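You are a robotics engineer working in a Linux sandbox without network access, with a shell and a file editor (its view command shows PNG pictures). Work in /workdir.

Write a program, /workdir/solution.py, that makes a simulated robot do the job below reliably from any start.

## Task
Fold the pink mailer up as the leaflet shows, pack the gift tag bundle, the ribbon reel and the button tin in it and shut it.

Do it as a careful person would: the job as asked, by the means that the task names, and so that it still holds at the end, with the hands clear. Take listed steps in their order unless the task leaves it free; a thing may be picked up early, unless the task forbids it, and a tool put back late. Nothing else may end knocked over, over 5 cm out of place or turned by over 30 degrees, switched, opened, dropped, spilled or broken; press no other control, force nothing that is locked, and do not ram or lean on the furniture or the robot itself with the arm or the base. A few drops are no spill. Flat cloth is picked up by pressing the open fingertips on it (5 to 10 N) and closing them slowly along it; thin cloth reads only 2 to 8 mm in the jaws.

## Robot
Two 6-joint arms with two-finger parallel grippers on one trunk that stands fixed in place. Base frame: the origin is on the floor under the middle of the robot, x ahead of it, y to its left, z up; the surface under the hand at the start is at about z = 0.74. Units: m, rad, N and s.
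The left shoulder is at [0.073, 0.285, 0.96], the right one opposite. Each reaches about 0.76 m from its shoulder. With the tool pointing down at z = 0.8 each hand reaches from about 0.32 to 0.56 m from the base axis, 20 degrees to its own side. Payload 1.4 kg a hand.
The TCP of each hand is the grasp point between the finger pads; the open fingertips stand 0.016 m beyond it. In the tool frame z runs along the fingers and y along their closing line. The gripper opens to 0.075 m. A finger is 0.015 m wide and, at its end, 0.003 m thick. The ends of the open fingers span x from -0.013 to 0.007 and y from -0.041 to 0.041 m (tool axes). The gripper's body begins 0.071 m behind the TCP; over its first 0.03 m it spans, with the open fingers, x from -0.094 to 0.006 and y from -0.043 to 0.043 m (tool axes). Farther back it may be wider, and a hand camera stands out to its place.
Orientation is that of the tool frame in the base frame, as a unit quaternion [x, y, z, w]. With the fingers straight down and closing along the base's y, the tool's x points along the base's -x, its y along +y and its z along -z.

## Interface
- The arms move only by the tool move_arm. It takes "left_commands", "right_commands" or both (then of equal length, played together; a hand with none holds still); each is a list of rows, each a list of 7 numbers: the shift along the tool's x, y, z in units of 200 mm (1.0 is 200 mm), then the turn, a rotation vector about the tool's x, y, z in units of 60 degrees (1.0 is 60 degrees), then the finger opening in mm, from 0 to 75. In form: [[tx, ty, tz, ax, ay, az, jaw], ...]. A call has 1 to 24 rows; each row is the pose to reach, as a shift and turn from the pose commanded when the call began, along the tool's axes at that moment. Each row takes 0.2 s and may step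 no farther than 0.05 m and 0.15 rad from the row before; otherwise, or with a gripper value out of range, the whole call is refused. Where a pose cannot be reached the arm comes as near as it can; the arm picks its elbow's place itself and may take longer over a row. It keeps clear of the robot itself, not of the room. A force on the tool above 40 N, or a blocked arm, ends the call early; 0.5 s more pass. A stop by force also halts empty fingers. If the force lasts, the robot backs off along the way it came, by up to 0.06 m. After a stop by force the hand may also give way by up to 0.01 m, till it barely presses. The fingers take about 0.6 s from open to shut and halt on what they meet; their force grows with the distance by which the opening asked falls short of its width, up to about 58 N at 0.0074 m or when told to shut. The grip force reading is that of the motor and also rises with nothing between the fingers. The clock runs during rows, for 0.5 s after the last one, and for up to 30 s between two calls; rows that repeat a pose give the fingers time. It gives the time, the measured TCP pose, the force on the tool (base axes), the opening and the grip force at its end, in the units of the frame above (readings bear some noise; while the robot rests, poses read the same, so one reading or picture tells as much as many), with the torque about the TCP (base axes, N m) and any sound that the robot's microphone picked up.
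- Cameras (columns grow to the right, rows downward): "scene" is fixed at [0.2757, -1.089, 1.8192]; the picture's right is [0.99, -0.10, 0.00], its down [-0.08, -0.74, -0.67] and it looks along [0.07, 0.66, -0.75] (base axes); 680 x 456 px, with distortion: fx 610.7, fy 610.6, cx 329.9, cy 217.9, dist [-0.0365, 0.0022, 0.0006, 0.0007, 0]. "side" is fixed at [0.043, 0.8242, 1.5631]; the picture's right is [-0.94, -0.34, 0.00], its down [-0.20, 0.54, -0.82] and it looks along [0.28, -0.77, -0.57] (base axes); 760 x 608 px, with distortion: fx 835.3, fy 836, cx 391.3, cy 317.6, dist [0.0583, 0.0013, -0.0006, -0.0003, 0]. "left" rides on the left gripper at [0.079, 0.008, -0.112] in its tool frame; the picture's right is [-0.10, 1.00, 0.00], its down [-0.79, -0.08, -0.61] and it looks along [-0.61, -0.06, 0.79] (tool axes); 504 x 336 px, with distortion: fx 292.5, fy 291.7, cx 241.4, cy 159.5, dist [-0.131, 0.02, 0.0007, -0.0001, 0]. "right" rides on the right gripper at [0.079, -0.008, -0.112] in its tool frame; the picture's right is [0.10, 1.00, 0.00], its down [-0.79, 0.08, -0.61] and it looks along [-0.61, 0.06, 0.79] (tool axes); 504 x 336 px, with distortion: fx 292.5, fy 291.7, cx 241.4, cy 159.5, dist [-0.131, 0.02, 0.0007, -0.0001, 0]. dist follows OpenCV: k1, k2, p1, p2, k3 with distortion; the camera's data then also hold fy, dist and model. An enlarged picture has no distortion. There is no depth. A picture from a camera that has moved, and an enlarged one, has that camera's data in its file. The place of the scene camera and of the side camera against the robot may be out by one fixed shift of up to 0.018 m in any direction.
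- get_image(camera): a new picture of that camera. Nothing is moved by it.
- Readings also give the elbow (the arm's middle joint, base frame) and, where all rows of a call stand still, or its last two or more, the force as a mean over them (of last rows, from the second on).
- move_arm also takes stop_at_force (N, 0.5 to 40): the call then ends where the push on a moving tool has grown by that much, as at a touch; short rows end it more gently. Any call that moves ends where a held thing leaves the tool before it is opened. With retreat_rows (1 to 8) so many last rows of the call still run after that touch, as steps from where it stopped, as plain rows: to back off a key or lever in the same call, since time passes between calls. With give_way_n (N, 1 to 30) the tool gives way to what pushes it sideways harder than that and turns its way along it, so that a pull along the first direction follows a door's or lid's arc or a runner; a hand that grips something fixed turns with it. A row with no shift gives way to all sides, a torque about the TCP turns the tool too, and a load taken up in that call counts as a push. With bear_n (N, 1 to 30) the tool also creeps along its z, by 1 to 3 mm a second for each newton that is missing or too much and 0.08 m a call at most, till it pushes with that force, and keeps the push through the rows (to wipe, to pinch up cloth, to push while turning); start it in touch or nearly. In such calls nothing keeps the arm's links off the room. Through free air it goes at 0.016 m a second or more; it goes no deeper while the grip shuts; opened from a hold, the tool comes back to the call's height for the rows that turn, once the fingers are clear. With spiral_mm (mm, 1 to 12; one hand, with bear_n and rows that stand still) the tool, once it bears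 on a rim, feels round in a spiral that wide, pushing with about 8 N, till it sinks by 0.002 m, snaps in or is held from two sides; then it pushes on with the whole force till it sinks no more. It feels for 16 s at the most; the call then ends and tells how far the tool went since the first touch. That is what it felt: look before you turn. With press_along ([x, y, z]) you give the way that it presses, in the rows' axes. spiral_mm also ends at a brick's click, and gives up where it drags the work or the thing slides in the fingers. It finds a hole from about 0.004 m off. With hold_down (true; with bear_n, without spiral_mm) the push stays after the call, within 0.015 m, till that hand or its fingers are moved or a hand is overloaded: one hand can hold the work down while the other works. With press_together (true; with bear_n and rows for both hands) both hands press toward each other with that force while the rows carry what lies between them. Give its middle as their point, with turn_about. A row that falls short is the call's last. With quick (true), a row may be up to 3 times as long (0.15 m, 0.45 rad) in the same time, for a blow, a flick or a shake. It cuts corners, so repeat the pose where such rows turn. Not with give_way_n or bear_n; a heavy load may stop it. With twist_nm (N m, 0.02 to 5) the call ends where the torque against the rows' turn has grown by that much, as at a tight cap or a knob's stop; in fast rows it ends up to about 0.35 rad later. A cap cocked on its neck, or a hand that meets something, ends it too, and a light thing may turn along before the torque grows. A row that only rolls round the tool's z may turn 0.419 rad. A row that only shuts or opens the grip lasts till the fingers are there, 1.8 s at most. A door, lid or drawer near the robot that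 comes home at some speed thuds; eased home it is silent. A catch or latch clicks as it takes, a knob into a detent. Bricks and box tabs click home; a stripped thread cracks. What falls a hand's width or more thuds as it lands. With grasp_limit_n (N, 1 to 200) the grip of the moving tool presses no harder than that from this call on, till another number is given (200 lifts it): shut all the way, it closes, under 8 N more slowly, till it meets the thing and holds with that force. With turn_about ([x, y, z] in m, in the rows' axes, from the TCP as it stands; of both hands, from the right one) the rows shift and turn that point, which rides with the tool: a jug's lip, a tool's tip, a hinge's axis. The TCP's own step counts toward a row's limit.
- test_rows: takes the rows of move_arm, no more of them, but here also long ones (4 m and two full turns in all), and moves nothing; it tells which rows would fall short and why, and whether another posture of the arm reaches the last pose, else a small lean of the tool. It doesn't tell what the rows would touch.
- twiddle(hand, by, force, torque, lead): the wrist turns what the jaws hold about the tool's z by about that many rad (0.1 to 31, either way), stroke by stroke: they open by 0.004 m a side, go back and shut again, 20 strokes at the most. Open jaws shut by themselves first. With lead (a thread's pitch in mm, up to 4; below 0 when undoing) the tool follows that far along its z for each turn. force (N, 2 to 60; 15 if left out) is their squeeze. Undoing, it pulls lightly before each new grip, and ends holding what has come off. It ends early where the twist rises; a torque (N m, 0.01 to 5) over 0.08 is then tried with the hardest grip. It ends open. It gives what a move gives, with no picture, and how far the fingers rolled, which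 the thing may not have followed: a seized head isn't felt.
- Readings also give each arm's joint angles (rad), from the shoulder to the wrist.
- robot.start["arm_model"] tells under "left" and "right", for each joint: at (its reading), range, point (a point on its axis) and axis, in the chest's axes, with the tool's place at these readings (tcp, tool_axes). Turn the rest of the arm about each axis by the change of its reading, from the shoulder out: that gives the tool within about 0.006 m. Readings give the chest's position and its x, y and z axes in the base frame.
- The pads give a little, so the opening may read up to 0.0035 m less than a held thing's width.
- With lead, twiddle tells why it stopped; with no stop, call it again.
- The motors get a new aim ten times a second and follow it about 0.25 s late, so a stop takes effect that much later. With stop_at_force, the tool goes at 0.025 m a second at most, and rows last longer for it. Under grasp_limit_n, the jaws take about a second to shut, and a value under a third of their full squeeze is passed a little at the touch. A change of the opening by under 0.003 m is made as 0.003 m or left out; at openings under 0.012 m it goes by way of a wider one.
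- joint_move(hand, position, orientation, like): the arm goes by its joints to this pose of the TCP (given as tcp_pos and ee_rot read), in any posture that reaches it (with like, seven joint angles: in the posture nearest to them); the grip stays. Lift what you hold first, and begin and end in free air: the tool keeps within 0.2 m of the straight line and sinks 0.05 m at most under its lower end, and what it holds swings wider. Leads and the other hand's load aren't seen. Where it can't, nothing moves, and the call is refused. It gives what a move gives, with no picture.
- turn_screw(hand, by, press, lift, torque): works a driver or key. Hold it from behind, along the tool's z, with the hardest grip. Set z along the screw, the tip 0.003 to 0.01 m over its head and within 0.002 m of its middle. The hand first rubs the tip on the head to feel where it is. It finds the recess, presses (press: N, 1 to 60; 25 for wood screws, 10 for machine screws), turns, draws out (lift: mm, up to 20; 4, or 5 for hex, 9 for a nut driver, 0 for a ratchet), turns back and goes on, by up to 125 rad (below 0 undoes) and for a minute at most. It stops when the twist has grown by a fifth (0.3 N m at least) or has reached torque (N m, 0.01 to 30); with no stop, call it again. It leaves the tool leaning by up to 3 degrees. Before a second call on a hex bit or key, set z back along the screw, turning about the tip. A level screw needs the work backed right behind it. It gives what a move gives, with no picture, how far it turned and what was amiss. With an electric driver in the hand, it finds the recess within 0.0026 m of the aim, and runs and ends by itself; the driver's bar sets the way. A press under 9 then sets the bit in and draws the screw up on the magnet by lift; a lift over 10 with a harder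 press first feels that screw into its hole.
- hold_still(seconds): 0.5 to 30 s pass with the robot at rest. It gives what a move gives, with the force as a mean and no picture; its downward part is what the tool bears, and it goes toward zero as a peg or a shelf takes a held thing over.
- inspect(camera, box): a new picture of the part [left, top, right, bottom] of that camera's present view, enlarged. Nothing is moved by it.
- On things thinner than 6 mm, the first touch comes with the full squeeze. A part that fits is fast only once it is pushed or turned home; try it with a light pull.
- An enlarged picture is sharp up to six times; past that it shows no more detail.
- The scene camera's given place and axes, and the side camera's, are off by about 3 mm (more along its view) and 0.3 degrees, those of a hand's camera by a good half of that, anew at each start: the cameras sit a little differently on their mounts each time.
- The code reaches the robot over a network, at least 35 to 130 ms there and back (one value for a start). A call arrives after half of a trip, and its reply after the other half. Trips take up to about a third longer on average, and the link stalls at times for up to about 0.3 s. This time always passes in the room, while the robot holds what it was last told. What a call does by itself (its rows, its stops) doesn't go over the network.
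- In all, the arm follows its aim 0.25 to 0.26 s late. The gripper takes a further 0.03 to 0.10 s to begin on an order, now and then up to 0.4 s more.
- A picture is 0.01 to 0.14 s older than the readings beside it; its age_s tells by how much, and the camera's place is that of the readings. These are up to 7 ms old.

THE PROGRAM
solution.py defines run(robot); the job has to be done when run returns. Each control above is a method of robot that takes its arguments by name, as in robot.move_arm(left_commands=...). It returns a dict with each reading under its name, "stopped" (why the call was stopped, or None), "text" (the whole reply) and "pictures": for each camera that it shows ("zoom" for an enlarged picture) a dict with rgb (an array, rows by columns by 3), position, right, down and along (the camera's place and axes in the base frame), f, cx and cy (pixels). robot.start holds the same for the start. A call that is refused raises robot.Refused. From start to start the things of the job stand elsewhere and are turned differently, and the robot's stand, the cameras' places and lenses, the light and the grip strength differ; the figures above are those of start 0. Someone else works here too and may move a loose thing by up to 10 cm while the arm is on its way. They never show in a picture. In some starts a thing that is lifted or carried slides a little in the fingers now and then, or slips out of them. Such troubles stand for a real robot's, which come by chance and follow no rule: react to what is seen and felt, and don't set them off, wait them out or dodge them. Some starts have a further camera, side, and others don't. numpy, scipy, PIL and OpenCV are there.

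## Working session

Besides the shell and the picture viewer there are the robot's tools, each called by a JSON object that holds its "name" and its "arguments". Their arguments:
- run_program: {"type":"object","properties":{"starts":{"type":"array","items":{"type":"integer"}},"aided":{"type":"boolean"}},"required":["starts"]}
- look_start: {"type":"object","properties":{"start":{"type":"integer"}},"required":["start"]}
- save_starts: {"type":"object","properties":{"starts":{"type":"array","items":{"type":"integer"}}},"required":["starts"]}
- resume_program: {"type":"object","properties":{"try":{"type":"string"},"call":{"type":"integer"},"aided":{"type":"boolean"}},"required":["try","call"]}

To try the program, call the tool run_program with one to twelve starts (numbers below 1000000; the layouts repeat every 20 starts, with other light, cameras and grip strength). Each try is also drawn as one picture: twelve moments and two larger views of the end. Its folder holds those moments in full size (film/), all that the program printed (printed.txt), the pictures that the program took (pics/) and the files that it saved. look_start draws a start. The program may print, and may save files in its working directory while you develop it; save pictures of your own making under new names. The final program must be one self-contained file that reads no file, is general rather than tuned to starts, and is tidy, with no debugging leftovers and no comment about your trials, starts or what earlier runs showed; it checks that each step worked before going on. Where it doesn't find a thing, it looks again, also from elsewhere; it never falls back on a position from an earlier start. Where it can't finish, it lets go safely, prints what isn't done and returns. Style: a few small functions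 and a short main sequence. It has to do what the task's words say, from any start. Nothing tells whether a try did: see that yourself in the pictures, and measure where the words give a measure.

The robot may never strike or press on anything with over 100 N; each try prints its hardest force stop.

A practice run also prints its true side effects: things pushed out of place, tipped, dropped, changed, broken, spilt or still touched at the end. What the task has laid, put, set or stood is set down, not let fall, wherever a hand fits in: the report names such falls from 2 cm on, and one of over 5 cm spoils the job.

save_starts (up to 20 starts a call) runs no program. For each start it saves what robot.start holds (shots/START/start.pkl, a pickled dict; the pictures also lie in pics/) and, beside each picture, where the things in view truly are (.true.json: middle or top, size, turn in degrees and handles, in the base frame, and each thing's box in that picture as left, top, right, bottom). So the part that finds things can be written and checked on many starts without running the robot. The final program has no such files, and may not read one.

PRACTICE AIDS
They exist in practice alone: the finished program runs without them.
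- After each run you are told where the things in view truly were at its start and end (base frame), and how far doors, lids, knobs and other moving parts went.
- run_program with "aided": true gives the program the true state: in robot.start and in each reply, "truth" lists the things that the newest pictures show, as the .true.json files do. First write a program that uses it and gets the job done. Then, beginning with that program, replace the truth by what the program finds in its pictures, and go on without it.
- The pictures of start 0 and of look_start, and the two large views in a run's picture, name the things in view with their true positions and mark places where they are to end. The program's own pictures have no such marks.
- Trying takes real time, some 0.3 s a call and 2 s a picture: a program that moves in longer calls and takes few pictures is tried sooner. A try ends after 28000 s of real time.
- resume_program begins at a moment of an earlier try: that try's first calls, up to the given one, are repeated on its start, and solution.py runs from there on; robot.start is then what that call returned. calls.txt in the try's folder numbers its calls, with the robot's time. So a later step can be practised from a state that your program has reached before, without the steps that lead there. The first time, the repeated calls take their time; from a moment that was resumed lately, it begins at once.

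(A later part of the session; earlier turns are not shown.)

{"name": "run_program", "arguments": {"starts": [20,21,22,24,26,27,29,33,35,38], "aided": true}}

```text
start 20: the program ran to its end; ended at 650 s after 526 calls; force stops 0; side effects: none; picture: runs/073_start20/film.png
truly, at the start (base frame, m): pink mailer middle [0.334, -0.105, 0.741], turned -94.0 degrees; gift tag bundle middle [0.321, 0.162, 0.748], turned -96.0 degrees; pink mailer inside top [0.338, -0.105, 0.743], turned -94.0 degrees; ribbon reel middle [0.456, -0.371, 0.748], turned 135.0 degrees; button tin middle [0.429, -0.527, 0.748], turned -59.0 degrees; pink mailer left front ear middle [0.266, 0.013, 0.741], turned to -0.0 degrees (shut 90.0, open 0.0); pink mailer right inner wall middle [0.321, -0.283, 0.741], turned to 0.0 degrees (shut 90.0, open 0.0); pink mailer left outer wall middle [0.343, 0.015, 0.741], turned to -0.0 degrees (shut 90.0, open 0.0); pink mailer left wall top middle [0.345, 0.044, 0.741], turned to -0.0 degrees (shut 90.0, open 0.0); pink mailer right wall top middle [0.323, -0.255, 0.741], turned to 0.0 degrees (shut 90.0, open 0.0); pink mailer left inner wall middle [0.347, 0.073, 0.741], turned to 0.0 degrees (shut 90.0, open 0.0); pink mailer right outer wall middle [0.325, -0.225, 0.741], turned to -0.0 degrees (shut 90.0, open 0.0); pink mailer right back ear middle [0.402, -0.223, 0.741], turned to 0.0 degrees (shut 90.0, open 0.0); pink mailer front wall middle [0.256, -0.099, 0.741], turned to 0.0 degrees (shut 90.0, open 0.0); pink mailer left back ear middle [0.419, 0.001, 0.741], turned to 0.0 degrees (shut 90.0, open 0.0); pink mailer right front ear middle [0.249, -0.211, 0.741], turned to -0.0 degrees (shut 90.0, open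 0.0)
truly, at the end (base frame, m): pink mailer middle [0.355, -0.007, 0.792], turned -72.0 degrees; gift tag bundle middle [0.366, 0.0, 0.777], turned -161.0 degrees; pink mailer inside top [0.357, -0.007, 0.788], turned -72.0 degrees; ribbon reel middle [0.449, 0.063, 0.748], turned -115.0 degrees; button tin middle [0.429, -0.527, 0.748], turned -59.0 degrees; pink mailer right front ear middle [0.401, -0.087, 0.825], turned to 89.4 degrees (shut 90.0, open 0.0); pink mailer left wall top middle [0.376, 0.095, 0.802], turned to 89.6 degrees (shut 90.0, open 0.0); pink mailer left outer wall middle [0.35, 0.09, 0.797], turned to 89.5 degrees (shut 90.0, open 0.0); pink mailer left inner wall middle [0.353, 0.083, 0.797], turned to 89.7 degrees (shut 90.0, open 0.0); pink mailer right outer wall middle [0.409, -0.088, 0.797], turned to 89.5 degrees (shut 90.0, open 0.0); pink mailer right inner wall middle [0.408, -0.081, 0.797], turned to 97.7 degrees (shut 90.0, open 0.0); pink mailer right wall top middle [0.433, -0.076, 0.803], turned to 81.5 degrees (shut 90.0, open 0.0); pink mailer left lid wing middle [0.43, 0.124, 0.76], turned to -8.2 degrees (shut 90.0, open 0.0); pink mailer front wall middle [0.369, -0.003, 0.848], turned to 89.6 degrees (shut 90.0, open 0.0); pink mailer right lid wing middle [0.493, -0.068, 0.763], turned to 0.7 degrees (shut 90.0, open 0.0); pink mailer lid middle [0.46, 0.028, 0.763], turned to 0.2 degrees (shut 90.0, open 0.0)
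truly, parts that move: pink mailer left front ear turns from 90 (shut) to 0 (open) degrees: -0 at the start, -49.2 to 157.1 on the way, 89.4 at the end; pink mailer right inner wall turns from 90 (shut) to 0 (open) degrees: 0 at the start, -0.2 to 108.7 on the way, 97.7 at the end; pink mailer left outer wall turns from 90 (shut) to 0 (open) degrees: -0 at the start, -0.2 to 90.5 on the way, 89.5 at the end; pink mailer left wall top turns from 90 (shut) to 0 (open) degrees: -0 at the start, -0 to 98.6 on the way, 89.6 at the end; pink mailer right wall top turns from 90 (shut) to 0 (open) degrees: 0 at the start, -0.6 to 98.2 on the way, 81.5 at the end; pink mailer left inner wall turns from 90 (shut) to 0 (open) degrees: 0 at the start, -0.3 to 109.4 on the way, 89.7 at the end; pink mailer right outer wall turns from 90 (shut) to 0 (open) degrees: -0 at the start, -0.2 to 90.5 on the way, 89.5 at the end; pink mailer right back ear turns from 90 (shut) to 0 (open) degrees: 0 at the start, -20.8 to 152.9 on the way, 89.4 at the end
FAILED the ribbon reel is not in sight @ pack/stow/find

start 21: the program ran to its end; ended at 697 s after 601 calls; force stops 2, the hardest at 40 N; side effects: none; picture: runs/073_start21/film.png
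truly, at the start (base frame, m): pink mailer middle [0.405, -0.036, 0.741], turned -103.0 degrees; gift tag bundle middle [0.417, 0.226, 0.748], turned -166.0 degrees; pink mailer inside top [0.409, -0.037, 0.743], turned -103.0 degrees; ribbon reel middle [0.456, -0.34, 0.748], turned -132.0 degrees; button tin middle [0.591, -0.317, 0.748], turned 127.0 degrees; pink mailer left front ear middle [0.354, 0.09, 0.741], turned to -0.0 degrees (shut 90.0, open 0.0); pink mailer left outer wall middle [0.431, 0.081, 0.741], turned to -0.0 degrees (shut 90.0, open 0.0); pink mailer left wall top middle [0.437, 0.11, 0.741], turned to -0.0 degrees (shut 90.0, open 0.0); pink mailer front wall middle [0.329, -0.019, 0.741], turned to 0.0 degrees (shut 90.0, open 0.0); pink mailer left inner wall middle [0.444, 0.138, 0.741], turned to -0.0 degrees (shut 90.0, open 0.0); pink mailer left back ear middle [0.504, 0.056, 0.741], turned to 0.0 degrees (shut 90.0, open 0.0); cage door middle [0.433, -0.743, 0.8], turned -90.0 degrees; pink mailer back wall middle [0.481, -0.053, 0.741], turned to -0.0 degrees (shut 90.0, open 0.0); pink mailer right front ear middle [0.306, -0.129, 0.741], turned to -0.0 degrees (shut 90.0, open 0.0); cage side middle [0.493, -0.743, 0.8], turned -90.0 degrees; pink mailer right outer wall middle [0.379, -0.154, 0.741], turned to -0.0 degrees (shut 90.0, open 0.0)
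truly, at the end (base frame, m): pink mailer middle [0.387, 0.17, 0.741], turned -138.0 degrees; gift tag bundle middle [0.376, 0.174, 0.751], turned 132.0 degrees; pink mailer inside top [0.39, 0.167, 0.743], turned -138.0 degrees; ribbon reel middle [0.478, -0.315, 0.748], turned -130.0 degrees; button tin middle [0.591, -0.317, 0.748], turned 127.0 degrees; pink mailer lid middle [0.42, 0.134, 0.844], turned to 1.1 degrees (shut 90.0, open 0.0); pink mailer right lid wing middle [0.345, 0.067, 0.845], turned to 1.4 degrees (shut 90.0, open 0.0); pink mailer tuck flap middle [0.417, 0.137, 0.917], turned to 1.3 degrees (shut 90.0, open 0.0); pink mailer back wall middle [0.422, 0.132, 0.768], turned to 91.4 degrees (shut 90.0, open 0.0); pink mailer right wall top middle [0.321, 0.109, 0.794], turned to 90.6 degrees (shut 90.0, open 0.0); pink mailer right inner wall middle [0.323, 0.112, 0.769], turned to 88.6 degrees (shut 90.0, open 0.0); pink mailer right outer wall middle [0.318, 0.107, 0.768], turned to 89.5 degrees (shut 90.0, open 0.0); pink mailer left lid wing middle [0.496, 0.201, 0.845], turned to -7.7 degrees (shut 90.0, open 0.0); pink mailer left back ear middle [0.473, 0.209, 0.766], turned to 89.7 degrees (shut 90.0, open 0.0); pink mailer front wall middle [0.353, 0.208, 0.768], turned to 90.4 degrees (shut 90.0, open 0.0); pink mailer left inner wall middle [0.468, 0.244, 0.803], turned to 86.8 degrees (shut 90.0, open 0.0)
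truly, parts that move: pink mailer left front ear turns from 90 (shut) to 0 (open) degrees: -0 at the start, -50.7 to 164.4 on the way, 90.1 at the end; pink mailer left outer wall turns from 90 (shut) to 0 (open) degrees: -0 at the start, -0.2 to 91.2 on the way, 50.6 at the end; pink mailer left wall top turns from 90 (shut) to 0 (open) degrees: -0 at the start, -23.2 to 101.4 on the way, 8.4 at the end; pink mailer front wall turns from 90 (shut) to 0 (open) degrees: 0 at the start, 0 to 154.1 on the way, 90.4 at the end; pink mailer left inner wall turns from 90 (shut) to 0 (open) degrees: -0 at the start, -4 to 150.3 on the way, 86.8 at the end; pink mailer left back ear turns from 90 (shut) to 0 (open) degrees: 0 at the start, -38 to 154.9 on the way, 89.7 at the end; pink mailer back wall turns from 90 (shut) to 0 (open) degrees: -0 at the start, -0 to 150 on the way, 91.4 at the end; pink mailer right front ear turns from 90 (shut) to 0 (open) degrees: -0 at the start, -50.7 to 158.4 on the way, 89.4 at the end
FAILED a move was cut short @ pack/back_off/move/play

start 22: the program ran to its end; ended at 38 s after 44 calls; force stops 0; side effects: none; picture: runs/073_start22/film.png
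truly, at the start (base frame, m): pink mailer middle [0.323, -0.071, 0.741], turned -88.0 degrees; gift tag bundle middle [0.275, 0.243, 0.748], turned 82.0 degrees; pink mailer inside top [0.327, -0.071, 0.743], turned -88.0 degrees; ribbon reel middle [0.437, -0.261, 0.748], turned 76.0 degrees; button tin middle [0.34, -0.343, 0.748], turned 172.0 degrees; pink mailer left front ear middle [0.243, 0.038, 0.741], turned to -0.0 degrees (shut 90.0, open 0.0); pink mailer left outer wall middle [0.319, 0.049, 0.741], turned to -0.0 degrees (shut 90.0, open 0.0); pink mailer left wall top middle [0.318, 0.079, 0.741], turned to -0.0 degrees (shut 90.0, open 0.0); pink mailer left inner wall middle [0.317, 0.108, 0.741], turned to -0.0 degrees (shut 90.0, open 0.0); pink mailer left back ear middle [0.396, 0.044, 0.741], turned to 0.0 degrees (shut 90.0, open 0.0); pink mailer front wall middle [0.246, -0.074, 0.741], turned to 0.0 degrees (shut 90.0, open 0.0); pink mailer right inner wall middle [0.329, -0.25, 0.741], turned to 0.0 degrees (shut 90.0, open 0.0); pink mailer right wall top middle [0.328, -0.221, 0.741], turned to -0.0 degrees (shut 90.0, open 0.0); pink mailer back wall middle [0.401, -0.069, 0.741], turned to -0.0 degrees (shut 90.0, open 0.0); pink mailer right outer wall middle [0.327, -0.191, 0.741], turned to -0.0 degrees (shut 90.0, open 0.0); pink mailer right front ear middle [0.25, -0.186, 0.741], turned to -0.0 degrees (shut 90.0, open 0.0)
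truly, at the end (base frame, m): pink mailer middle [0.323, -0.071, 0.741], turned -88.0 degrees; gift tag bundle middle [0.275, 0.243, 0.748], turned 82.0 degrees; pink mailer inside top [0.327, -0.071, 0.743], turned -88.0 degrees; ribbon reel middle [0.445, -0.313, 0.748], turned 77.0 degrees; button tin middle [0.34, -0.343, 0.748], turned 172.0 degrees; pink mailer left inner wall middle [0.317, 0.108, 0.741], turned to -0.0 degrees (shut 90.0, open 0.0); pink mailer left wall top middle [0.318, 0.079, 0.741], turned to -0.0 degrees (shut 90.0, open 0.0); pink mailer left outer wall middle [0.319, 0.049, 0.741], turned to -0.0 degrees (shut 90.0, open 0.0); pink mailer left front ear middle [0.243, 0.038, 0.741], turned to -0.0 degrees (shut 90.0, open 0.0); pink mailer right inner wall middle [0.329, -0.25, 0.741], turned to 0.0 degrees (shut 90.0, open 0.0); pink mailer left back ear middle [0.396, 0.044, 0.741], turned to 0.0 degrees (shut 90.0, open 0.0); pink mailer right wall top middle [0.328, -0.221, 0.741], turned to -0.0 degrees (shut 90.0, open 0.0); pink mailer right outer wall middle [0.327, -0.191, 0.741], turned to -0.0 degrees (shut 90.0, open 0.0); pink mailer right front ear middle [0.25, -0.186, 0.741], turned to -0.0 degrees (shut 90.0, open 0.0); pink mailer right back ear middle [0.404, -0.181, 0.741], turned to 0.0 degrees (shut 90.0, open 0.0); pink mailer left lid wing middle [0.475, 0.035, 0.741], turned to 0.0 degrees (shut 90.0, open 0.0)
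truly, parts that move: pink mailer left front ear turns from 90 (shut) to 0 (open) degrees: -0 at the start, -0 to -0 on the way, -0 at the end; pink mailer left outer wall turns from 90 (shut) to 0 (open) degrees: -0 at the start, -0 to -0 on the way, -0 at the end; pink mailer left wall top turns from 90 (shut) to 0 (open) degrees: -0 at the start, -0 to -0 on the way, -0 at the end; pink mailer left inner wall turns from 90 (shut) to 0 (open) degrees: -0 at the start, -0 to -0 on the way, -0 at the end; pink mailer left back ear turns from 90 (shut) to 0 (open) degrees: 0 at the start, 0 to 0 on the way, 0 at the end; pink mailer front wall turns from 90 (shut) to 0 (open) degrees: 0 at the start, 0 to 0 on the way, 0 at the end; pink mailer right inner wall turns from 90 (shut) to 0 (open) degrees: 0 at the start, 0 to 0 on the way, 0 at the end; pink mailer right wall top turns from 90 (shut) to 0 (open) degrees: -0 at the start, -0 to -0 on the way, -0 at the end
FAILED a move was cut short @ lay_out/make_room/put_aside/shove/move/play

start 24: the program ran to its end; ended at 312 s after 263 calls; force stops 0; side effects: none; picture: runs/073_start24/film.png
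truly, at the start (base frame, m): pink mailer middle [0.348, -0.109, 0.741], turned -94.0 degrees; gift tag bundle middle [0.567, 0.125, 0.748], turned 178.0 degrees; pink mailer inside top [0.352, -0.109, 0.743], turned -94.0 degrees; ribbon reel middle [0.42, -0.372, 0.748], turned -167.0 degrees; button tin middle [0.452, -0.489, 0.748], turned 101.0 degrees; pink mailer left front ear middle [0.28, 0.008, 0.741], turned to -0.0 degrees (shut 90.0, open 0.0); pink mailer left outer wall middle [0.357, 0.011, 0.741], turned to -0.0 degrees (shut 90.0, open 0.0); pink mailer front wall middle [0.271, -0.103, 0.741], turned to 0.0 degrees (shut 90.0, open 0.0); pink mailer left wall top middle [0.359, 0.04, 0.741], turned to -0.0 degrees (shut 90.0, open 0.0); pink mailer left inner wall middle [0.362, 0.069, 0.741], turned to -0.0 degrees (shut 90.0, open 0.0); pink mailer left back ear middle [0.433, -0.003, 0.741], turned to 0.0 degrees (shut 90.0, open 0.0); pink mailer back wall middle [0.426, -0.115, 0.741], turned to -0.0 degrees (shut 90.0, open 0.0); pink mailer right front ear middle [0.264, -0.215, 0.741], turned to -0.0 degrees (shut 90.0, open 0.0); pink mailer right outer wall middle [0.339, -0.229, 0.741], turned to -0.0 degrees (shut 90.0, open 0.0); pink mailer left lid wing middle [0.511, -0.02, 0.741], turned to 0.0 degrees (shut 90.0, open 0.0); pink mailer lid middle [0.502, -0.121, 0.741], turned to -0.0 degrees (shut 90.0, open 0.0)
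truly, at the end (base frame, m): pink mailer middle [0.364, -0.034, 0.741], turned -72.0 degrees; gift tag bundle middle [0.519, 0.324, 0.748], turned 179.0 degrees; pink mailer inside top [0.368, -0.033, 0.743], turned -72.0 degrees; ribbon reel middle [0.42, -0.372, 0.748], turned -167.0 degrees; button tin middle [0.452, -0.489, 0.748], turned 101.0 degrees; pink mailer left lid wing middle [0.394, 0.083, 0.844], turned to -2.0 degrees (shut 90.0, open 0.0); pink mailer right front ear middle [0.342, -0.158, 0.767], turned to -22.3 degrees (shut 90.0, open 0.0); pink mailer right inner wall middle [0.42, -0.203, 0.747], turned to 12.5 degrees (shut 90.0, open 0.0); pink mailer left inner wall middle [0.308, 0.135, 0.75], turned to 17.7 degrees (shut 90.0, open 0.0); pink mailer right lid wing middle [0.457, -0.109, 0.844], turned to 0.1 degrees (shut 90.0, open 0.0); pink mailer right wall top middle [0.411, -0.176, 0.742], turned to -0.2 degrees (shut 90.0, open 0.0); pink mailer left back ear middle [0.386, 0.091, 0.766], turned to -12.3 degrees (shut 90.0, open 0.0); pink mailer right outer wall middle [0.402, -0.148, 0.742], turned to 0.1 degrees (shut 90.0, open 0.0); pink mailer left wall top middle [0.317, 0.108, 0.742], turned to 0.7 degrees (shut 90.0, open 0.0); pink mailer right back ear middle [0.454, -0.122, 0.766], turned to -7.5 degrees (shut 90.0, open 0.0); pink mailer left outer wall middle [0.326, 0.08, 0.742], turned to 0.4 degrees (shut 90.0, open 0.0)
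truly, parts that move: pink mailer left front ear turns from 90 (shut) to 0 (open) degrees: -0 at the start, -51.1 to 0.2 on the way, -21.6 at the end; pink mailer left outer wall turns from 90 (shut) to 0 (open) degrees: -0 at the start, -0.2 to 1.6 on the way, 0.4 at the end; pink mailer front wall turns from 90 (shut) to 0 (open) degrees: 0 at the start, 0 to 154.3 on the way, 90.4 at the end; pink mailer left wall top turns from 90 (shut) to 0 (open) degrees: -0 at the start, -0 to 3.4 on the way, 0.7 at the end; pink mailer left inner wall turns from 90 (shut) to 0 (open) degrees: -0 at the start, -0.3 to 45.2 on the way, 17.7 at the end; pink mailer left back ear turns from 90 (shut) to 0 (open) degrees: 0 at the start, -30.6 to 21.3 on the way, -12.3 at the end; pink mailer back wall turns from 90 (shut) to 0 (open) degrees: -0 at the start, -0 to 144.7 on the way, 82.2 at the end; pink mailer right front ear turns from 90 (shut) to 0 (open) degrees: -0 at the start, -51.1 to 0.3 on the way, -22.3 at the end
FAILED the fingers do not get hold of the card @ fold_walls/fold_back/pinch

start 26: the program ran to its end; ended at 545 s after 401 calls; force stops 0; side effects: mailer front is still touched; picture: runs/073_start26/film.png
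truly, at the start (base frame, m): pink mailer middle [0.325, -0.115, 0.741], turned -77.0 degrees; gift tag bundle middle [0.388, 0.077, 0.748], turned 170.0 degrees; pink mailer inside top [0.328, -0.114, 0.743], turned -77.0 degrees; ribbon reel middle [0.343, -0.409, 0.748], turned 61.0 degrees; button tin middle [0.423, -0.36, 0.748], turned 21.0 degrees; pink mailer left outer wall middle [0.297, 0.002, 0.741], turned to -0.0 degrees (shut 90.0, open 0.0); pink mailer left front ear middle [0.225, -0.023, 0.741], turned to -0.0 degrees (shut 90.0, open 0.0); pink mailer left wall top middle [0.291, 0.031, 0.741], turned to -0.0 degrees (shut 90.0, open 0.0); pink mailer left inner wall middle [0.284, 0.059, 0.741], turned to -0.0 degrees (shut 90.0, open 0.0); pink mailer left back ear middle [0.374, 0.012, 0.741], turned to 0.0 degrees (shut 90.0, open 0.0); pink mailer front wall middle [0.249, -0.132, 0.741], turned to 0.0 degrees (shut 90.0, open 0.0); pink mailer back wall middle [0.401, -0.097, 0.741], turned to -0.0 degrees (shut 90.0, open 0.0); pink mailer right inner wall middle [0.365, -0.289, 0.741], turned to 0.0 degrees (shut 90.0, open 0.0); pink mailer left lid wing middle [0.453, 0.019, 0.741], turned to 0.0 degrees (shut 90.0, open 0.0); pink mailer right wall top middle [0.358, -0.261, 0.741], turned to -0.0 degrees (shut 90.0, open 0.0); pink mailer right front ear middle [0.275, -0.242, 0.741], turned to -0.0 degrees (shut 90.0, open 0.0)
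truly, at the end (base frame, m): pink mailer middle [0.413, -0.005, 0.741], turned -92.0 degrees; gift tag bundle middle [0.385, 0.32, 0.748], turned 171.0 degrees; ribbon reel middle [0.343, -0.409, 0.748], turned 61.0 degrees; button tin middle [0.423, -0.36, 0.748], turned 21.0 degrees; pink mailer left front ear middle [0.386, 0.084, 0.767], turned to 94.3 degrees (shut 90.0, open 0.0); pink mailer front wall middle [0.362, -0.003, 0.768], turned to 89.2 degrees (shut 90.0, open 0.0); pink mailer left back ear middle [0.446, 0.086, 0.768], turned to 85.5 degrees (shut 90.0, open 0.0); pink mailer left outer wall middle [0.417, 0.115, 0.742], turned to 0.7 degrees (shut 90.0, open 0.0); pink mailer back wall middle [0.466, -0.006, 0.768], turned to 87.5 degrees (shut 90.0, open 0.0); pink mailer left wall top middle [0.418, 0.145, 0.742], turned to 0.6 degrees (shut 90.0, open 0.0); pink mailer right wall top middle [0.41, -0.132, 0.786], turned to 31.6 degrees (shut 90.0, open 0.0); pink mailer lid middle [0.47, -0.006, 0.844], turned to -0.7 degrees (shut 90.0, open 0.0); pink mailer left lid wing middle [0.475, 0.095, 0.845], turned to -6.7 degrees (shut 90.0, open 0.0); pink mailer right inner wall middle [0.41, -0.108, 0.796], turned to 81.7 degrees (shut 90.0, open 0.0); pink mailer right lid wing middle [0.467, -0.107, 0.845], turned to 0.4 degrees (shut 90.0, open 0.0); pink mailer left inner wall middle [0.419, 0.173, 0.749], turned to 13.6 degrees (shut 90.0, open 0.0)
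truly, parts that move: pink mailer left outer wall turns from 90 (shut) to 0 (open) degrees: -0 at the start, -0.2 to 4.2 on the way, 0.7 at the end; pink mailer left front ear turns from 90 (shut) to 0 (open) degrees: -0 at the start, -46 to 163.8 on the way, 94.3 at the end; pink mailer left wall top turns from 90 (shut) to 0 (open) degrees: -0 at the start, -0 to 4.6 on the way, 0.6 at the end; pink mailer left inner wall turns from 90 (shut) to 0 (open) degrees: -0 at the start, -0.2 to 38.2 on the way, 13.6 at the end; pink mailer left back ear turns from 90 (shut) to 0 (open) degrees: 0 at the start, -36.3 to 150 on the way, 85.5 at the end; pink mailer front wall turns from 90 (shut) to 0 (open) degrees: 0 at the start, 0 to 152.8 on the way, 89.2 at the end; pink mailer back wall turns from 90 (shut) to 0 (open) degrees: -0 at the start, -0 to 149.7 on the way, 87.5 at the end; pink mailer right inner wall turns from 90 (shut) to 0 (open) degrees: 0 at the start, 0 to 145.9 on the way, 81.7 at the end
FAILED the right side wall does not lock @ fold_sides

start 27: the program ran to its end; ended at 163 s after 113 calls; force stops 0; side effects: none; picture: runs/073_start27/film.png
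truly, at the start (base frame, m): pink mailer middle [0.439, -0.23, 0.741], turned -99.0 degrees; gift tag bundle middle [0.649, 0.014, 0.748], turned -175.0 degrees; pink mailer inside top [0.443, -0.23, 0.743], turned -99.0 degrees; ribbon reel middle [0.337, -0.422, 0.748], turned 146.0 degrees; button tin middle [0.465, -0.52, 0.748], turned 70.0 degrees; pink mailer left front ear middle [0.381, -0.107, 0.741], turned to -0.0 degrees (shut 90.0, open 0.0); pink mailer front wall middle [0.362, -0.217, 0.741], turned to 0.0 degrees (shut 90.0, open 0.0); pink mailer left outer wall middle [0.458, -0.111, 0.741], turned to -0.0 degrees (shut 90.0, open 0.0); pink mailer left wall top middle [0.462, -0.081, 0.741], turned to 0.0 degrees (shut 90.0, open 0.0); pink mailer left inner wall middle [0.467, -0.053, 0.741], turned to 0.0 degrees (shut 90.0, open 0.0); pink mailer right front ear middle [0.346, -0.329, 0.741], turned to -0.0 degrees (shut 90.0, open 0.0); pink mailer left back ear middle [0.532, -0.131, 0.741], turned to 0.0 degrees (shut 90.0, open 0.0); cage door middle [0.433, -0.843, 0.8], turned -90.0 degrees; pink mailer right inner wall middle [0.411, -0.406, 0.741], turned to -0.0 degrees (shut 90.0, open 0.0); pink mailer back wall middle [0.516, -0.242, 0.741], turned to -0.0 degrees (shut 90.0, open 0.0); pink mailer right wall top middle [0.416, -0.378, 0.741], turned to -0.0 degrees (shut 90.0, open 0.0)
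truly, at the end (base frame, m): pink mailer middle [0.439, -0.23, 0.741], turned -99.0 degrees; gift tag bundle middle [0.649, 0.016, 0.748], turned -175.0 degrees; pink mailer inside top [0.443, -0.23, 0.743], turned -99.0 degrees; ribbon reel middle [0.337, -0.422, 0.748], turned 146.0 degrees; button tin middle [0.465, -0.52, 0.748], turned 70.0 degrees; pink mailer right front ear middle [0.346, -0.329, 0.741], turned to -0.0 degrees (shut 90.0, open 0.0); pink mailer front wall middle [0.362, -0.217, 0.741], turned to 0.0 degrees (shut 90.0, open 0.0); pink mailer right outer wall middle [0.42, -0.348, 0.741], turned to -0.0 degrees (shut 90.0, open 0.0); pink mailer right wall top middle [0.416, -0.378, 0.741], turned to -0.0 degrees (shut 90.0, open 0.0); pink mailer right inner wall middle [0.411, -0.406, 0.741], turned to -0.0 degrees (shut 90.0, open 0.0); pink mailer right back ear middle [0.497, -0.352, 0.741], turned to 0.0 degrees (shut 90.0, open 0.0); pink mailer left front ear middle [0.381, -0.107, 0.741], turned to -0.0 degrees (shut 90.0, open 0.0); ball of twine middle [0.813, 0.255, 0.775], turned -90.0 degrees; pink mailer back wall middle [0.516, -0.242, 0.741], turned to -0.0 degrees (shut 90.0, open 0.0); pink mailer left outer wall middle [0.458, -0.111, 0.741], turned to -0.0 degrees (shut 90.0, open 0.0); pink mailer left wall top middle [0.462, -0.081, 0.741], turned to 0.0 degrees (shut 90.0, open 0.0)
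truly, parts that move: pink mailer left front ear turns from 90 (shut) to 0 (open) degrees: -0 at the start, -0 to -0 on the way, -0 at the end; pink mailer front wall turns from 90 (shut) to 0 (open) degrees: 0 at the start, 0 to 0 on the way, 0 at the end; pink mailer left outer wall turns from 90 (shut) to 0 (open) degrees: -0 at the start, -0 to -0 on the way, -0 at the end; pink mailer left wall top turns from 90 (shut) to 0 (open) degrees: 0 at the start, 0 to 0 on the way, 0 at the end; pink mailer left inner wall turns from 90 (shut) to 0 (open) degrees: 0 at the start, 0 to 0 on the way, 0 at the end; pink mailer right front ear turns from 90 (shut) to 0 (open) degrees: -0 at the start, -0 to -0 on the way, -0 at the end; pink mailer left back ear turns from 90 (shut) to 0 (open) degrees: 0 at the start, 0 to 0 on the way, 0 at the end; pink mailer right inner wall turns from 90 (shut) to 0 (open) degrees: -0 at the start, -0 to -0 on the way, -0 at the end
FAILED there is no room to fold @ lay_out/make_room

start 29: the program ran to its end; ended at 700 s after 563 calls; force stops 1, the hardest at 40 N; side effects: ribbon reel on the floor; ribbon reel was dropped, not set down; ribbon reel was let fall 73 cm into its place; picture: runs/073_start29/film.png
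truly, at the start (base frame, m): pink mailer middle [0.492, 0.074, 0.741], turned -134.0 degrees; gift tag bundle middle [0.577, 0.423, 0.748], turned -75.0 degrees; pink mailer inside top [0.494, 0.071, 0.743], turned -134.0 degrees; ribbon reel middle [0.42, -0.248, 0.748], turned -19.0 degrees; button tin middle [0.509, -0.257, 0.748], turned -154.0 degrees; pink mailer front wall middle [0.435, 0.128, 0.741], turned to 0.0 degrees (shut 90.0, open 0.0); pink mailer right front ear middle [0.359, 0.046, 0.741], turned to -0.0 degrees (shut 90.0, open 0.0); pink mailer left front ear middle [0.514, 0.208, 0.741], turned to -0.0 degrees (shut 90.0, open 0.0); pink mailer right outer wall middle [0.408, -0.012, 0.741], turned to -0.0 degrees (shut 90.0, open 0.0); pink mailer left outer wall middle [0.575, 0.161, 0.741], turned to -0.0 degrees (shut 90.0, open 0.0); pink mailer right wall top middle [0.388, -0.034, 0.741], turned to -0.0 degrees (shut 90.0, open 0.0); pink mailer left wall top middle [0.595, 0.182, 0.741], turned to -0.0 degrees (shut 90.0, open 0.0); pink mailer right inner wall middle [0.368, -0.055, 0.741], turned to 0.0 degrees (shut 90.0, open 0.0); pink mailer left inner wall middle [0.615, 0.203, 0.741], turned to 0.0 degrees (shut 90.0, open 0.0); pink mailer back wall middle [0.548, 0.02, 0.741], turned to -0.0 degrees (shut 90.0, open 0.0); cage door middle [0.483, -0.693, 0.8], turned -90.0 degrees
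truly, at the end (base frame, m): gift tag bundle middle [0.443, 0.006, 0.748], turned 179.0 degrees; ribbon reel middle [0.257, -0.099, 0.008], turned 57.0 degrees; button tin middle [0.51, -0.323, 0.748], turned -154.0 degrees
truly, parts that move: pink mailer front wall turns from 90 (shut) to 0 (open) degrees: 0 at the start, 0 to 153.8 on the way, 89.5 at the end; pink mailer right front ear turns from 90 (shut) to 0 (open) degrees: -0 at the start, -49.5 to 160.8 on the way, 89.4 at the end; pink mailer left front ear turns from 90 (shut) to 0 (open) degrees: -0 at the start, -49.5 to 160.5 on the way, 89.4 at the end; pink mailer right outer wall turns from 90 (shut) to 0 (open) degrees: -0 at the start, -0.2 to 90.6 on the way, 89.5 at the end; pink mailer left outer wall turns from 90 (shut) to 0 (open) degrees: -0 at the start, -0.2 to 90.6 on the way, 89.5 at the end; pink mailer right wall top turns from 90 (shut) to 0 (open) degrees: -0 at the start, -1 to 98.4 on the way, 94.2 at the end; pink mailer left wall top turns from 90 (shut) to 0 (open) degrees: -0 at the start, -0 to 98.5 on the way, 93.7 at the end; pink mailer right inner wall turns from 90 (shut) to 0 (open) degrees: 0 at the start, -0.1 to 109.6 on the way, 85 at the end
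FAILED the ribbon reel is not in sight @ pack/stow/find

start 33: the program ran to its end; ended at 606 s after 435 calls; force stops 0; side effects: mailer front is still touched; picture: runs/073_start33/film.png
truly, at the start (base frame, m): pink mailer middle [0.382, 0.0, 0.741], turned -118.0 degrees; gift tag bundle middle [0.508, 0.306, 0.748], turned 60.0 degrees; pink mailer inside top [0.386, -0.002, 0.743], turned -118.0 degrees; ribbon reel middle [0.377, -0.276, 0.748], turned -35.0 degrees; button tin middle [0.462, -0.257, 0.748], turned 83.0 degrees; pink mailer left front ear middle [0.368, 0.135, 0.741], turned to -0.0 degrees (shut 90.0, open 0.0); pink mailer right inner wall middle [0.297, -0.158, 0.741], turned to 0.0 degrees (shut 90.0, open 0.0); pink mailer right wall top middle [0.311, -0.132, 0.741], turned to 0.0 degrees (shut 90.0, open 0.0); pink mailer right back ear middle [0.397, -0.135, 0.741], turned to 0.0 degrees (shut 90.0, open 0.0); pink mailer front wall middle [0.314, 0.037, 0.741], turned to 0.0 degrees (shut 90.0, open 0.0); pink mailer right outer wall middle [0.325, -0.106, 0.741], turned to -0.0 degrees (shut 90.0, open 0.0); pink mailer right lid wing middle [0.471, -0.163, 0.741], turned to 0.0 degrees (shut 90.0, open 0.0); pink mailer left outer wall middle [0.439, 0.105, 0.741], turned to -0.0 degrees (shut 90.0, open 0.0); pink mailer left wall top middle [0.453, 0.132, 0.741], turned to -0.0 degrees (shut 90.0, open 0.0); pink mailer right front ear middle [0.262, -0.063, 0.741], turned to -0.0 degrees (shut 90.0, open 0.0); pink mailer left inner wall middle [0.467, 0.157, 0.741], turned to 0.0 degrees (shut 90.0, open 0.0)
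truly, at the end (base frame, m): pink mailer middle [0.411, 0.004, 0.741], turned -91.0 degrees; gift tag bundle middle [0.508, 0.306, 0.748], turned 60.0 degrees; pink mailer inside top [0.415, 0.004, 0.743], turned -91.0 degrees; ribbon reel middle [0.378, -0.32, 0.748], turned -33.0 degrees; button tin middle [0.484, -0.327, 0.748], turned 84.0 degrees; pink mailer left front ear middle [0.384, 0.094, 0.766], turned to 90.2 degrees (shut 90.0, open 0.0); pink mailer front wall middle [0.36, 0.004, 0.768], turned to 90.7 degrees (shut 90.0, open 0.0); pink mailer left back ear middle [0.448, 0.092, 0.771], turned to 91.8 degrees (shut 90.0, open 0.0); pink mailer left outer wall middle [0.413, 0.124, 0.742], turned to 0.8 degrees (shut 90.0, open 0.0); pink mailer back wall middle [0.468, 0.003, 0.768], turned to 77.9 degrees (shut 90.0, open 0.0); pink mailer left wall top middle [0.413, 0.153, 0.742], turned to -0.3 degrees (shut 90.0, open 0.0); pink mailer right inner wall middle [0.41, -0.119, 0.798], turned to 90.3 degrees (shut 90.0, open 0.0); pink mailer right wall top middle [0.409, -0.134, 0.777], turned to 2.4 degrees (shut 90.0, open 0.0); pink mailer right front ear middle [0.381, -0.085, 0.766], turned to 92.1 degrees (shut 90.0, open 0.0); pink mailer left inner wall middle [0.414, 0.181, 0.751], turned to 19.5 degrees (shut 90.0, open 0.0); pink mailer lid middle [0.485, 0.003, 0.842], turned to -0.9 degrees (shut 90.0, open 0.0)
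truly, parts that move: pink mailer left front ear turns from 90 (shut) to 0 (open) degrees: -0 at the start, -50.7 to 162.7 on the way, 90.2 at the end; pink mailer right inner wall turns from 90 (shut) to 0 (open) degrees: 0 at the start, 0 to 154.1 on the way, 90.3 at the end; pink mailer right wall top turns from 90 (shut) to 0 (open) degrees: 0 at the start, -14.9 to 59.6 on the way, 2.4 at the end; pink mailer right back ear turns from 90 (shut) to 0 (open) degrees: 0 at the start, -21.4 to 150.9 on the way, 87.7 at the end; pink mailer front wall turns from 90 (shut) to 0 (open) degrees: 0 at the start, 0 to 154.1 on the way, 90.7 at the end; pink mailer right outer wall turns from 90 (shut) to 0 (open) degrees: -0 at the start, -0.2 to 90.6 on the way, 38.6 at the end; pink mailer right lid wing turns from 90 (shut) to 0 (open) degrees: 0 at the start, 0 to 3.3 on the way, 1.1 at the end; pink mailer left outer wall turns from 90 (shut) to 0 (open) degrees: -0 at the start, -0.2 to 5.1 on the way, 0.8 at the end
FAILED the right side wall does not lock @ fold_sides

start 35: the program ran to its end; ended at 593 s after 463 calls; force stops 2, the hardest at 40 N; side effects: none; picture: runs/073_start35/film.png
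truly, at the start (base frame, m): pink mailer middle [0.335, 0.102, 0.741], turned -80.0 degrees; gift tag bundle middle [0.433, 0.305, 0.748], turned 99.0 degrees; pink mailer inside top [0.339, 0.102, 0.743], turned -80.0 degrees; ribbon reel middle [0.457, -0.144, 0.748], turned 95.0 degrees; button tin middle [0.476, -0.279, 0.748], turned 139.0 degrees; pink mailer right inner wall middle [0.366, -0.075, 0.741], turned to 0.0 degrees (shut 90.0, open 0.0); pink mailer right wall top middle [0.361, -0.046, 0.741], turned to -0.0 degrees (shut 90.0, open 0.0); pink mailer right front ear middle [0.279, -0.022, 0.741], turned to -0.0 degrees (shut 90.0, open 0.0); pink mailer right outer wall middle [0.356, -0.017, 0.741], turned to -0.0 degrees (shut 90.0, open 0.0); pink mailer left outer wall middle [0.314, 0.22, 0.741], turned to -0.0 degrees (shut 90.0, open 0.0); pink mailer left front ear middle [0.24, 0.199, 0.741], turned to -0.0 degrees (shut 90.0, open 0.0); pink mailer right back ear middle [0.43, 0.004, 0.741], turned to 0.0 degrees (shut 90.0, open 0.0); pink mailer left wall top middle [0.309, 0.249, 0.741], turned to 0.0 degrees (shut 90.0, open 0.0); pink mailer front wall middle [0.259, 0.088, 0.741], turned to -0.0 degrees (shut 90.0, open 0.0); pink mailer left inner wall middle [0.304, 0.278, 0.741], turned to 0.0 degrees (shut 90.0, open 0.0); pink mailer left back ear middle [0.391, 0.225, 0.741], turned to 0.0 degrees (shut 90.0, open 0.0)
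truly, at the end (base frame, m): pink mailer middle [0.437, 0.027, 0.741], turned -87.0 degrees; gift tag bundle middle [0.433, 0.305, 0.748], turned 99.0 degrees; pink mailer inside top [0.441, 0.027, 0.743], turned -87.0 degrees; ribbon reel middle [0.372, -0.315, 0.748], turned 89.0 degrees; button tin middle [0.473, -0.32, 0.748], turned 139.0 degrees; pink mailer left lid wing middle [0.491, 0.131, 0.845], turned to -9.3 degrees (shut 90.0, open 0.0); pink mailer left inner wall middle [0.428, 0.205, 0.748], turned to 13.3 degrees (shut 90.0, open 0.0); pink mailer left wall top middle [0.429, 0.177, 0.742], turned to -0.4 degrees (shut 90.0, open 0.0); pink mailer right wall top middle [0.444, -0.1, 0.786], turned to 12.9 degrees (shut 90.0, open 0.0); pink mailer left front ear middle [0.404, 0.113, 0.766], turned to 95.8 degrees (shut 90.0, open 0.0); pink mailer right inner wall middle [0.443, -0.08, 0.804], turned to 81.6 degrees (shut 90.0, open 0.0); pink mailer left outer wall middle [0.431, 0.147, 0.742], turned to 0.6 degrees (shut 90.0, open 0.0); pink mailer left back ear middle [0.462, 0.119, 0.767], turned to 87.7 degrees (shut 90.0, open 0.0); pink mailer right lid wing middle [0.498, -0.071, 0.845], turned to 1.2 degrees (shut 90.0, open 0.0); pink mailer right outer wall middle [0.443, -0.083, 0.763], turned to 51.9 degrees (shut 90.0, open 0.0); pink mailer right front ear middle [0.413, -0.064, 0.766], turned to 90.5 degrees (shut 90.0, open 0.0)
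truly, parts that move: pink mailer right inner wall turns from 90 (shut) to 0 (open) degrees: 0 at the start, -0.3 to 141.9 on the way, 81.6 at the end; pink mailer right wall top turns from 90 (shut) to 0 (open) degrees: -0 at the start, -9.9 to 60 on the way, 12.9 at the end; pink mailer right front ear turns from 90 (shut) to 0 (open) degrees: -0 at the start, -54.1 to 156.7 on the way, 90.5 at the end; pink mailer right outer wall turns from 90 (shut) to 0 (open) degrees: -0 at the start, -0.2 to 90.7 on the way, 51.9 at the end; pink mailer left outer wall turns from 90 (shut) to 0 (open) degrees: -0 at the start, -0.2 to 6.9 on the way, 0.6 at the end; pink mailer left front ear turns from 90 (shut) to 0 (open) degrees: -0 at the start, -54.1 to 163.9 on the way, 95.8 at the end; pink mailer right back ear turns from 90 (shut) to 0 (open) degrees: 0 at the start, -22.2 to 166.2 on the way, 94.5 at the end; pink mailer left wall top turns from 90 (shut) to 0 (open) degrees: 0 at the start, -1.1 to 0.9 on the way, -0.4 at the end
FAILED the right side wall does not lock @ fold_sides

start 38: the program ran to its end; ended at 60 s after 72 calls; force stops 0; side effects: none; picture: runs/073_start38/film.png
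truly, at the start (base frame, m): pink mailer middle [0.274, 0.033, 0.741], turned -74.0 degrees; gift tag bundle middle [0.354, 0.294, 0.748], turned 140.0 degrees; pink mailer inside top [0.278, 0.034, 0.743], turned -74.0 degrees; ribbon reel middle [0.241, -0.234, 0.748], turned 152.0 degrees; button tin middle [0.258, -0.353, 0.748], turned 28.0 degrees; pink mailer right inner wall middle [0.325, -0.138, 0.741], turned to 0.0 degrees (shut 90.0, open 0.0); pink mailer right wall top middle [0.316, -0.11, 0.741], turned to -0.0 degrees (shut 90.0, open 0.0); pink mailer right outer wall middle [0.308, -0.082, 0.741], turned to -0.0 degrees (shut 90.0, open 0.0); pink mailer right front ear middle [0.232, -0.096, 0.741], turned to -0.0 degrees (shut 90.0, open 0.0); pink mailer left outer wall middle [0.241, 0.149, 0.741], turned to -0.0 degrees (shut 90.0, open 0.0); pink mailer right back ear middle [0.379, -0.053, 0.741], turned to 0.0 degrees (shut 90.0, open 0.0); pink mailer front wall middle [0.2, 0.012, 0.741], turned to 0.0 degrees (shut 90.0, open 0.0); pink mailer back wall middle [0.349, 0.055, 0.741], turned to -0.0 degrees (shut 90.0, open 0.0); pink mailer left front ear middle [0.169, 0.12, 0.741], turned to -0.0 degrees (shut 90.0, open 0.0); pink mailer left back ear middle [0.316, 0.163, 0.741], turned to 0.0 degrees (shut 90.0, open 0.0); pink mailer left wall top middle [0.232, 0.177, 0.741], turned to -0.0 degrees (shut 90.0, open 0.0)
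truly, at the end (base frame, m): pink mailer middle [0.274, 0.033, 0.741], turned -74.0 degrees; gift tag bundle middle [0.354, 0.294, 0.748], turned 140.0 degrees; pink mailer inside top [0.278, 0.034, 0.743], turned -74.0 degrees; ribbon reel middle [0.241, -0.234, 0.748], turned 152.0 degrees; button tin middle [0.258, -0.353, 0.748], turned 28.0 degrees; pink mailer right inner wall middle [0.325, -0.138, 0.741], turned to 0.0 degrees (shut 90.0, open 0.0); pink mailer right front ear middle [0.232, -0.096, 0.741], turned to -0.0 degrees (shut 90.0, open 0.0); pink mailer right wall top middle [0.316, -0.11, 0.741], turned to -0.0 degrees (shut 90.0, open 0.0); pink mailer right outer wall middle [0.308, -0.082, 0.741], turned to -0.0 degrees (shut 90.0, open 0.0); pink mailer left inner wall middle [0.224, 0.205, 0.741], turned to -0.0 degrees (shut 90.0, open 0.0); pink mailer right back ear middle [0.379, -0.053, 0.741], turned to 0.0 degrees (shut 90.0, open 0.0); pink mailer left wall top middle [0.232, 0.177, 0.741], turned to -0.0 degrees (shut 90.0, open 0.0); pink mailer left back ear middle [0.316, 0.163, 0.741], turned to 0.0 degrees (shut 90.0, open 0.0); pink mailer front wall middle [0.2, 0.012, 0.741], turned to 0.0 degrees (shut 90.0, open 0.0); pink mailer left outer wall middle [0.241, 0.149, 0.741], turned to -0.0 degrees (shut 90.0, open 0.0); pink mailer left lid wing middle [0.395, 0.174, 0.741], turned to 0.0 degrees (shut 90.0, open 0.0)
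truly, parts that move: pink mailer right inner wall turns from 90 (shut) to 0 (open) degrees: 0 at the start, 0 to 0 on the way, 0 at the end; pink mailer right wall top turns from 90 (shut) to 0 (open) degrees: -0 at the start, -0 to -0 on the way, -0 at the end; pink mailer right outer wall turns from 90 (shut) to 0 (open) degrees: -0 at the start, -0 to -0 on the way, -0 at the end; pink mailer right front ear turns from 90 (shut) to 0 (open) degrees: -0 at the start, -0 to -0 on the way, -0 at the end; pink mailer left outer wall turns from 90 (shut) to 0 (open) degrees: -0 at the start, -0 to -0 on the way, -0 at the end; pink mailer right back ear turns from 90 (shut) to 0 (open) degrees: 0 at the start, 0 to 0 on the way, 0 at the end; pink mailer front wall turns from 90 (shut) to 0 (open) degrees: 0 at the start, 0 to 0 on the way, 0 at the end; pink mailer back wall turns from 90 (shut) to 0 (open) degrees: -0 at the start, -0 to -0 on the way, -0 at the end
FAILED there is no room to fold @ lay_out/make_room
```

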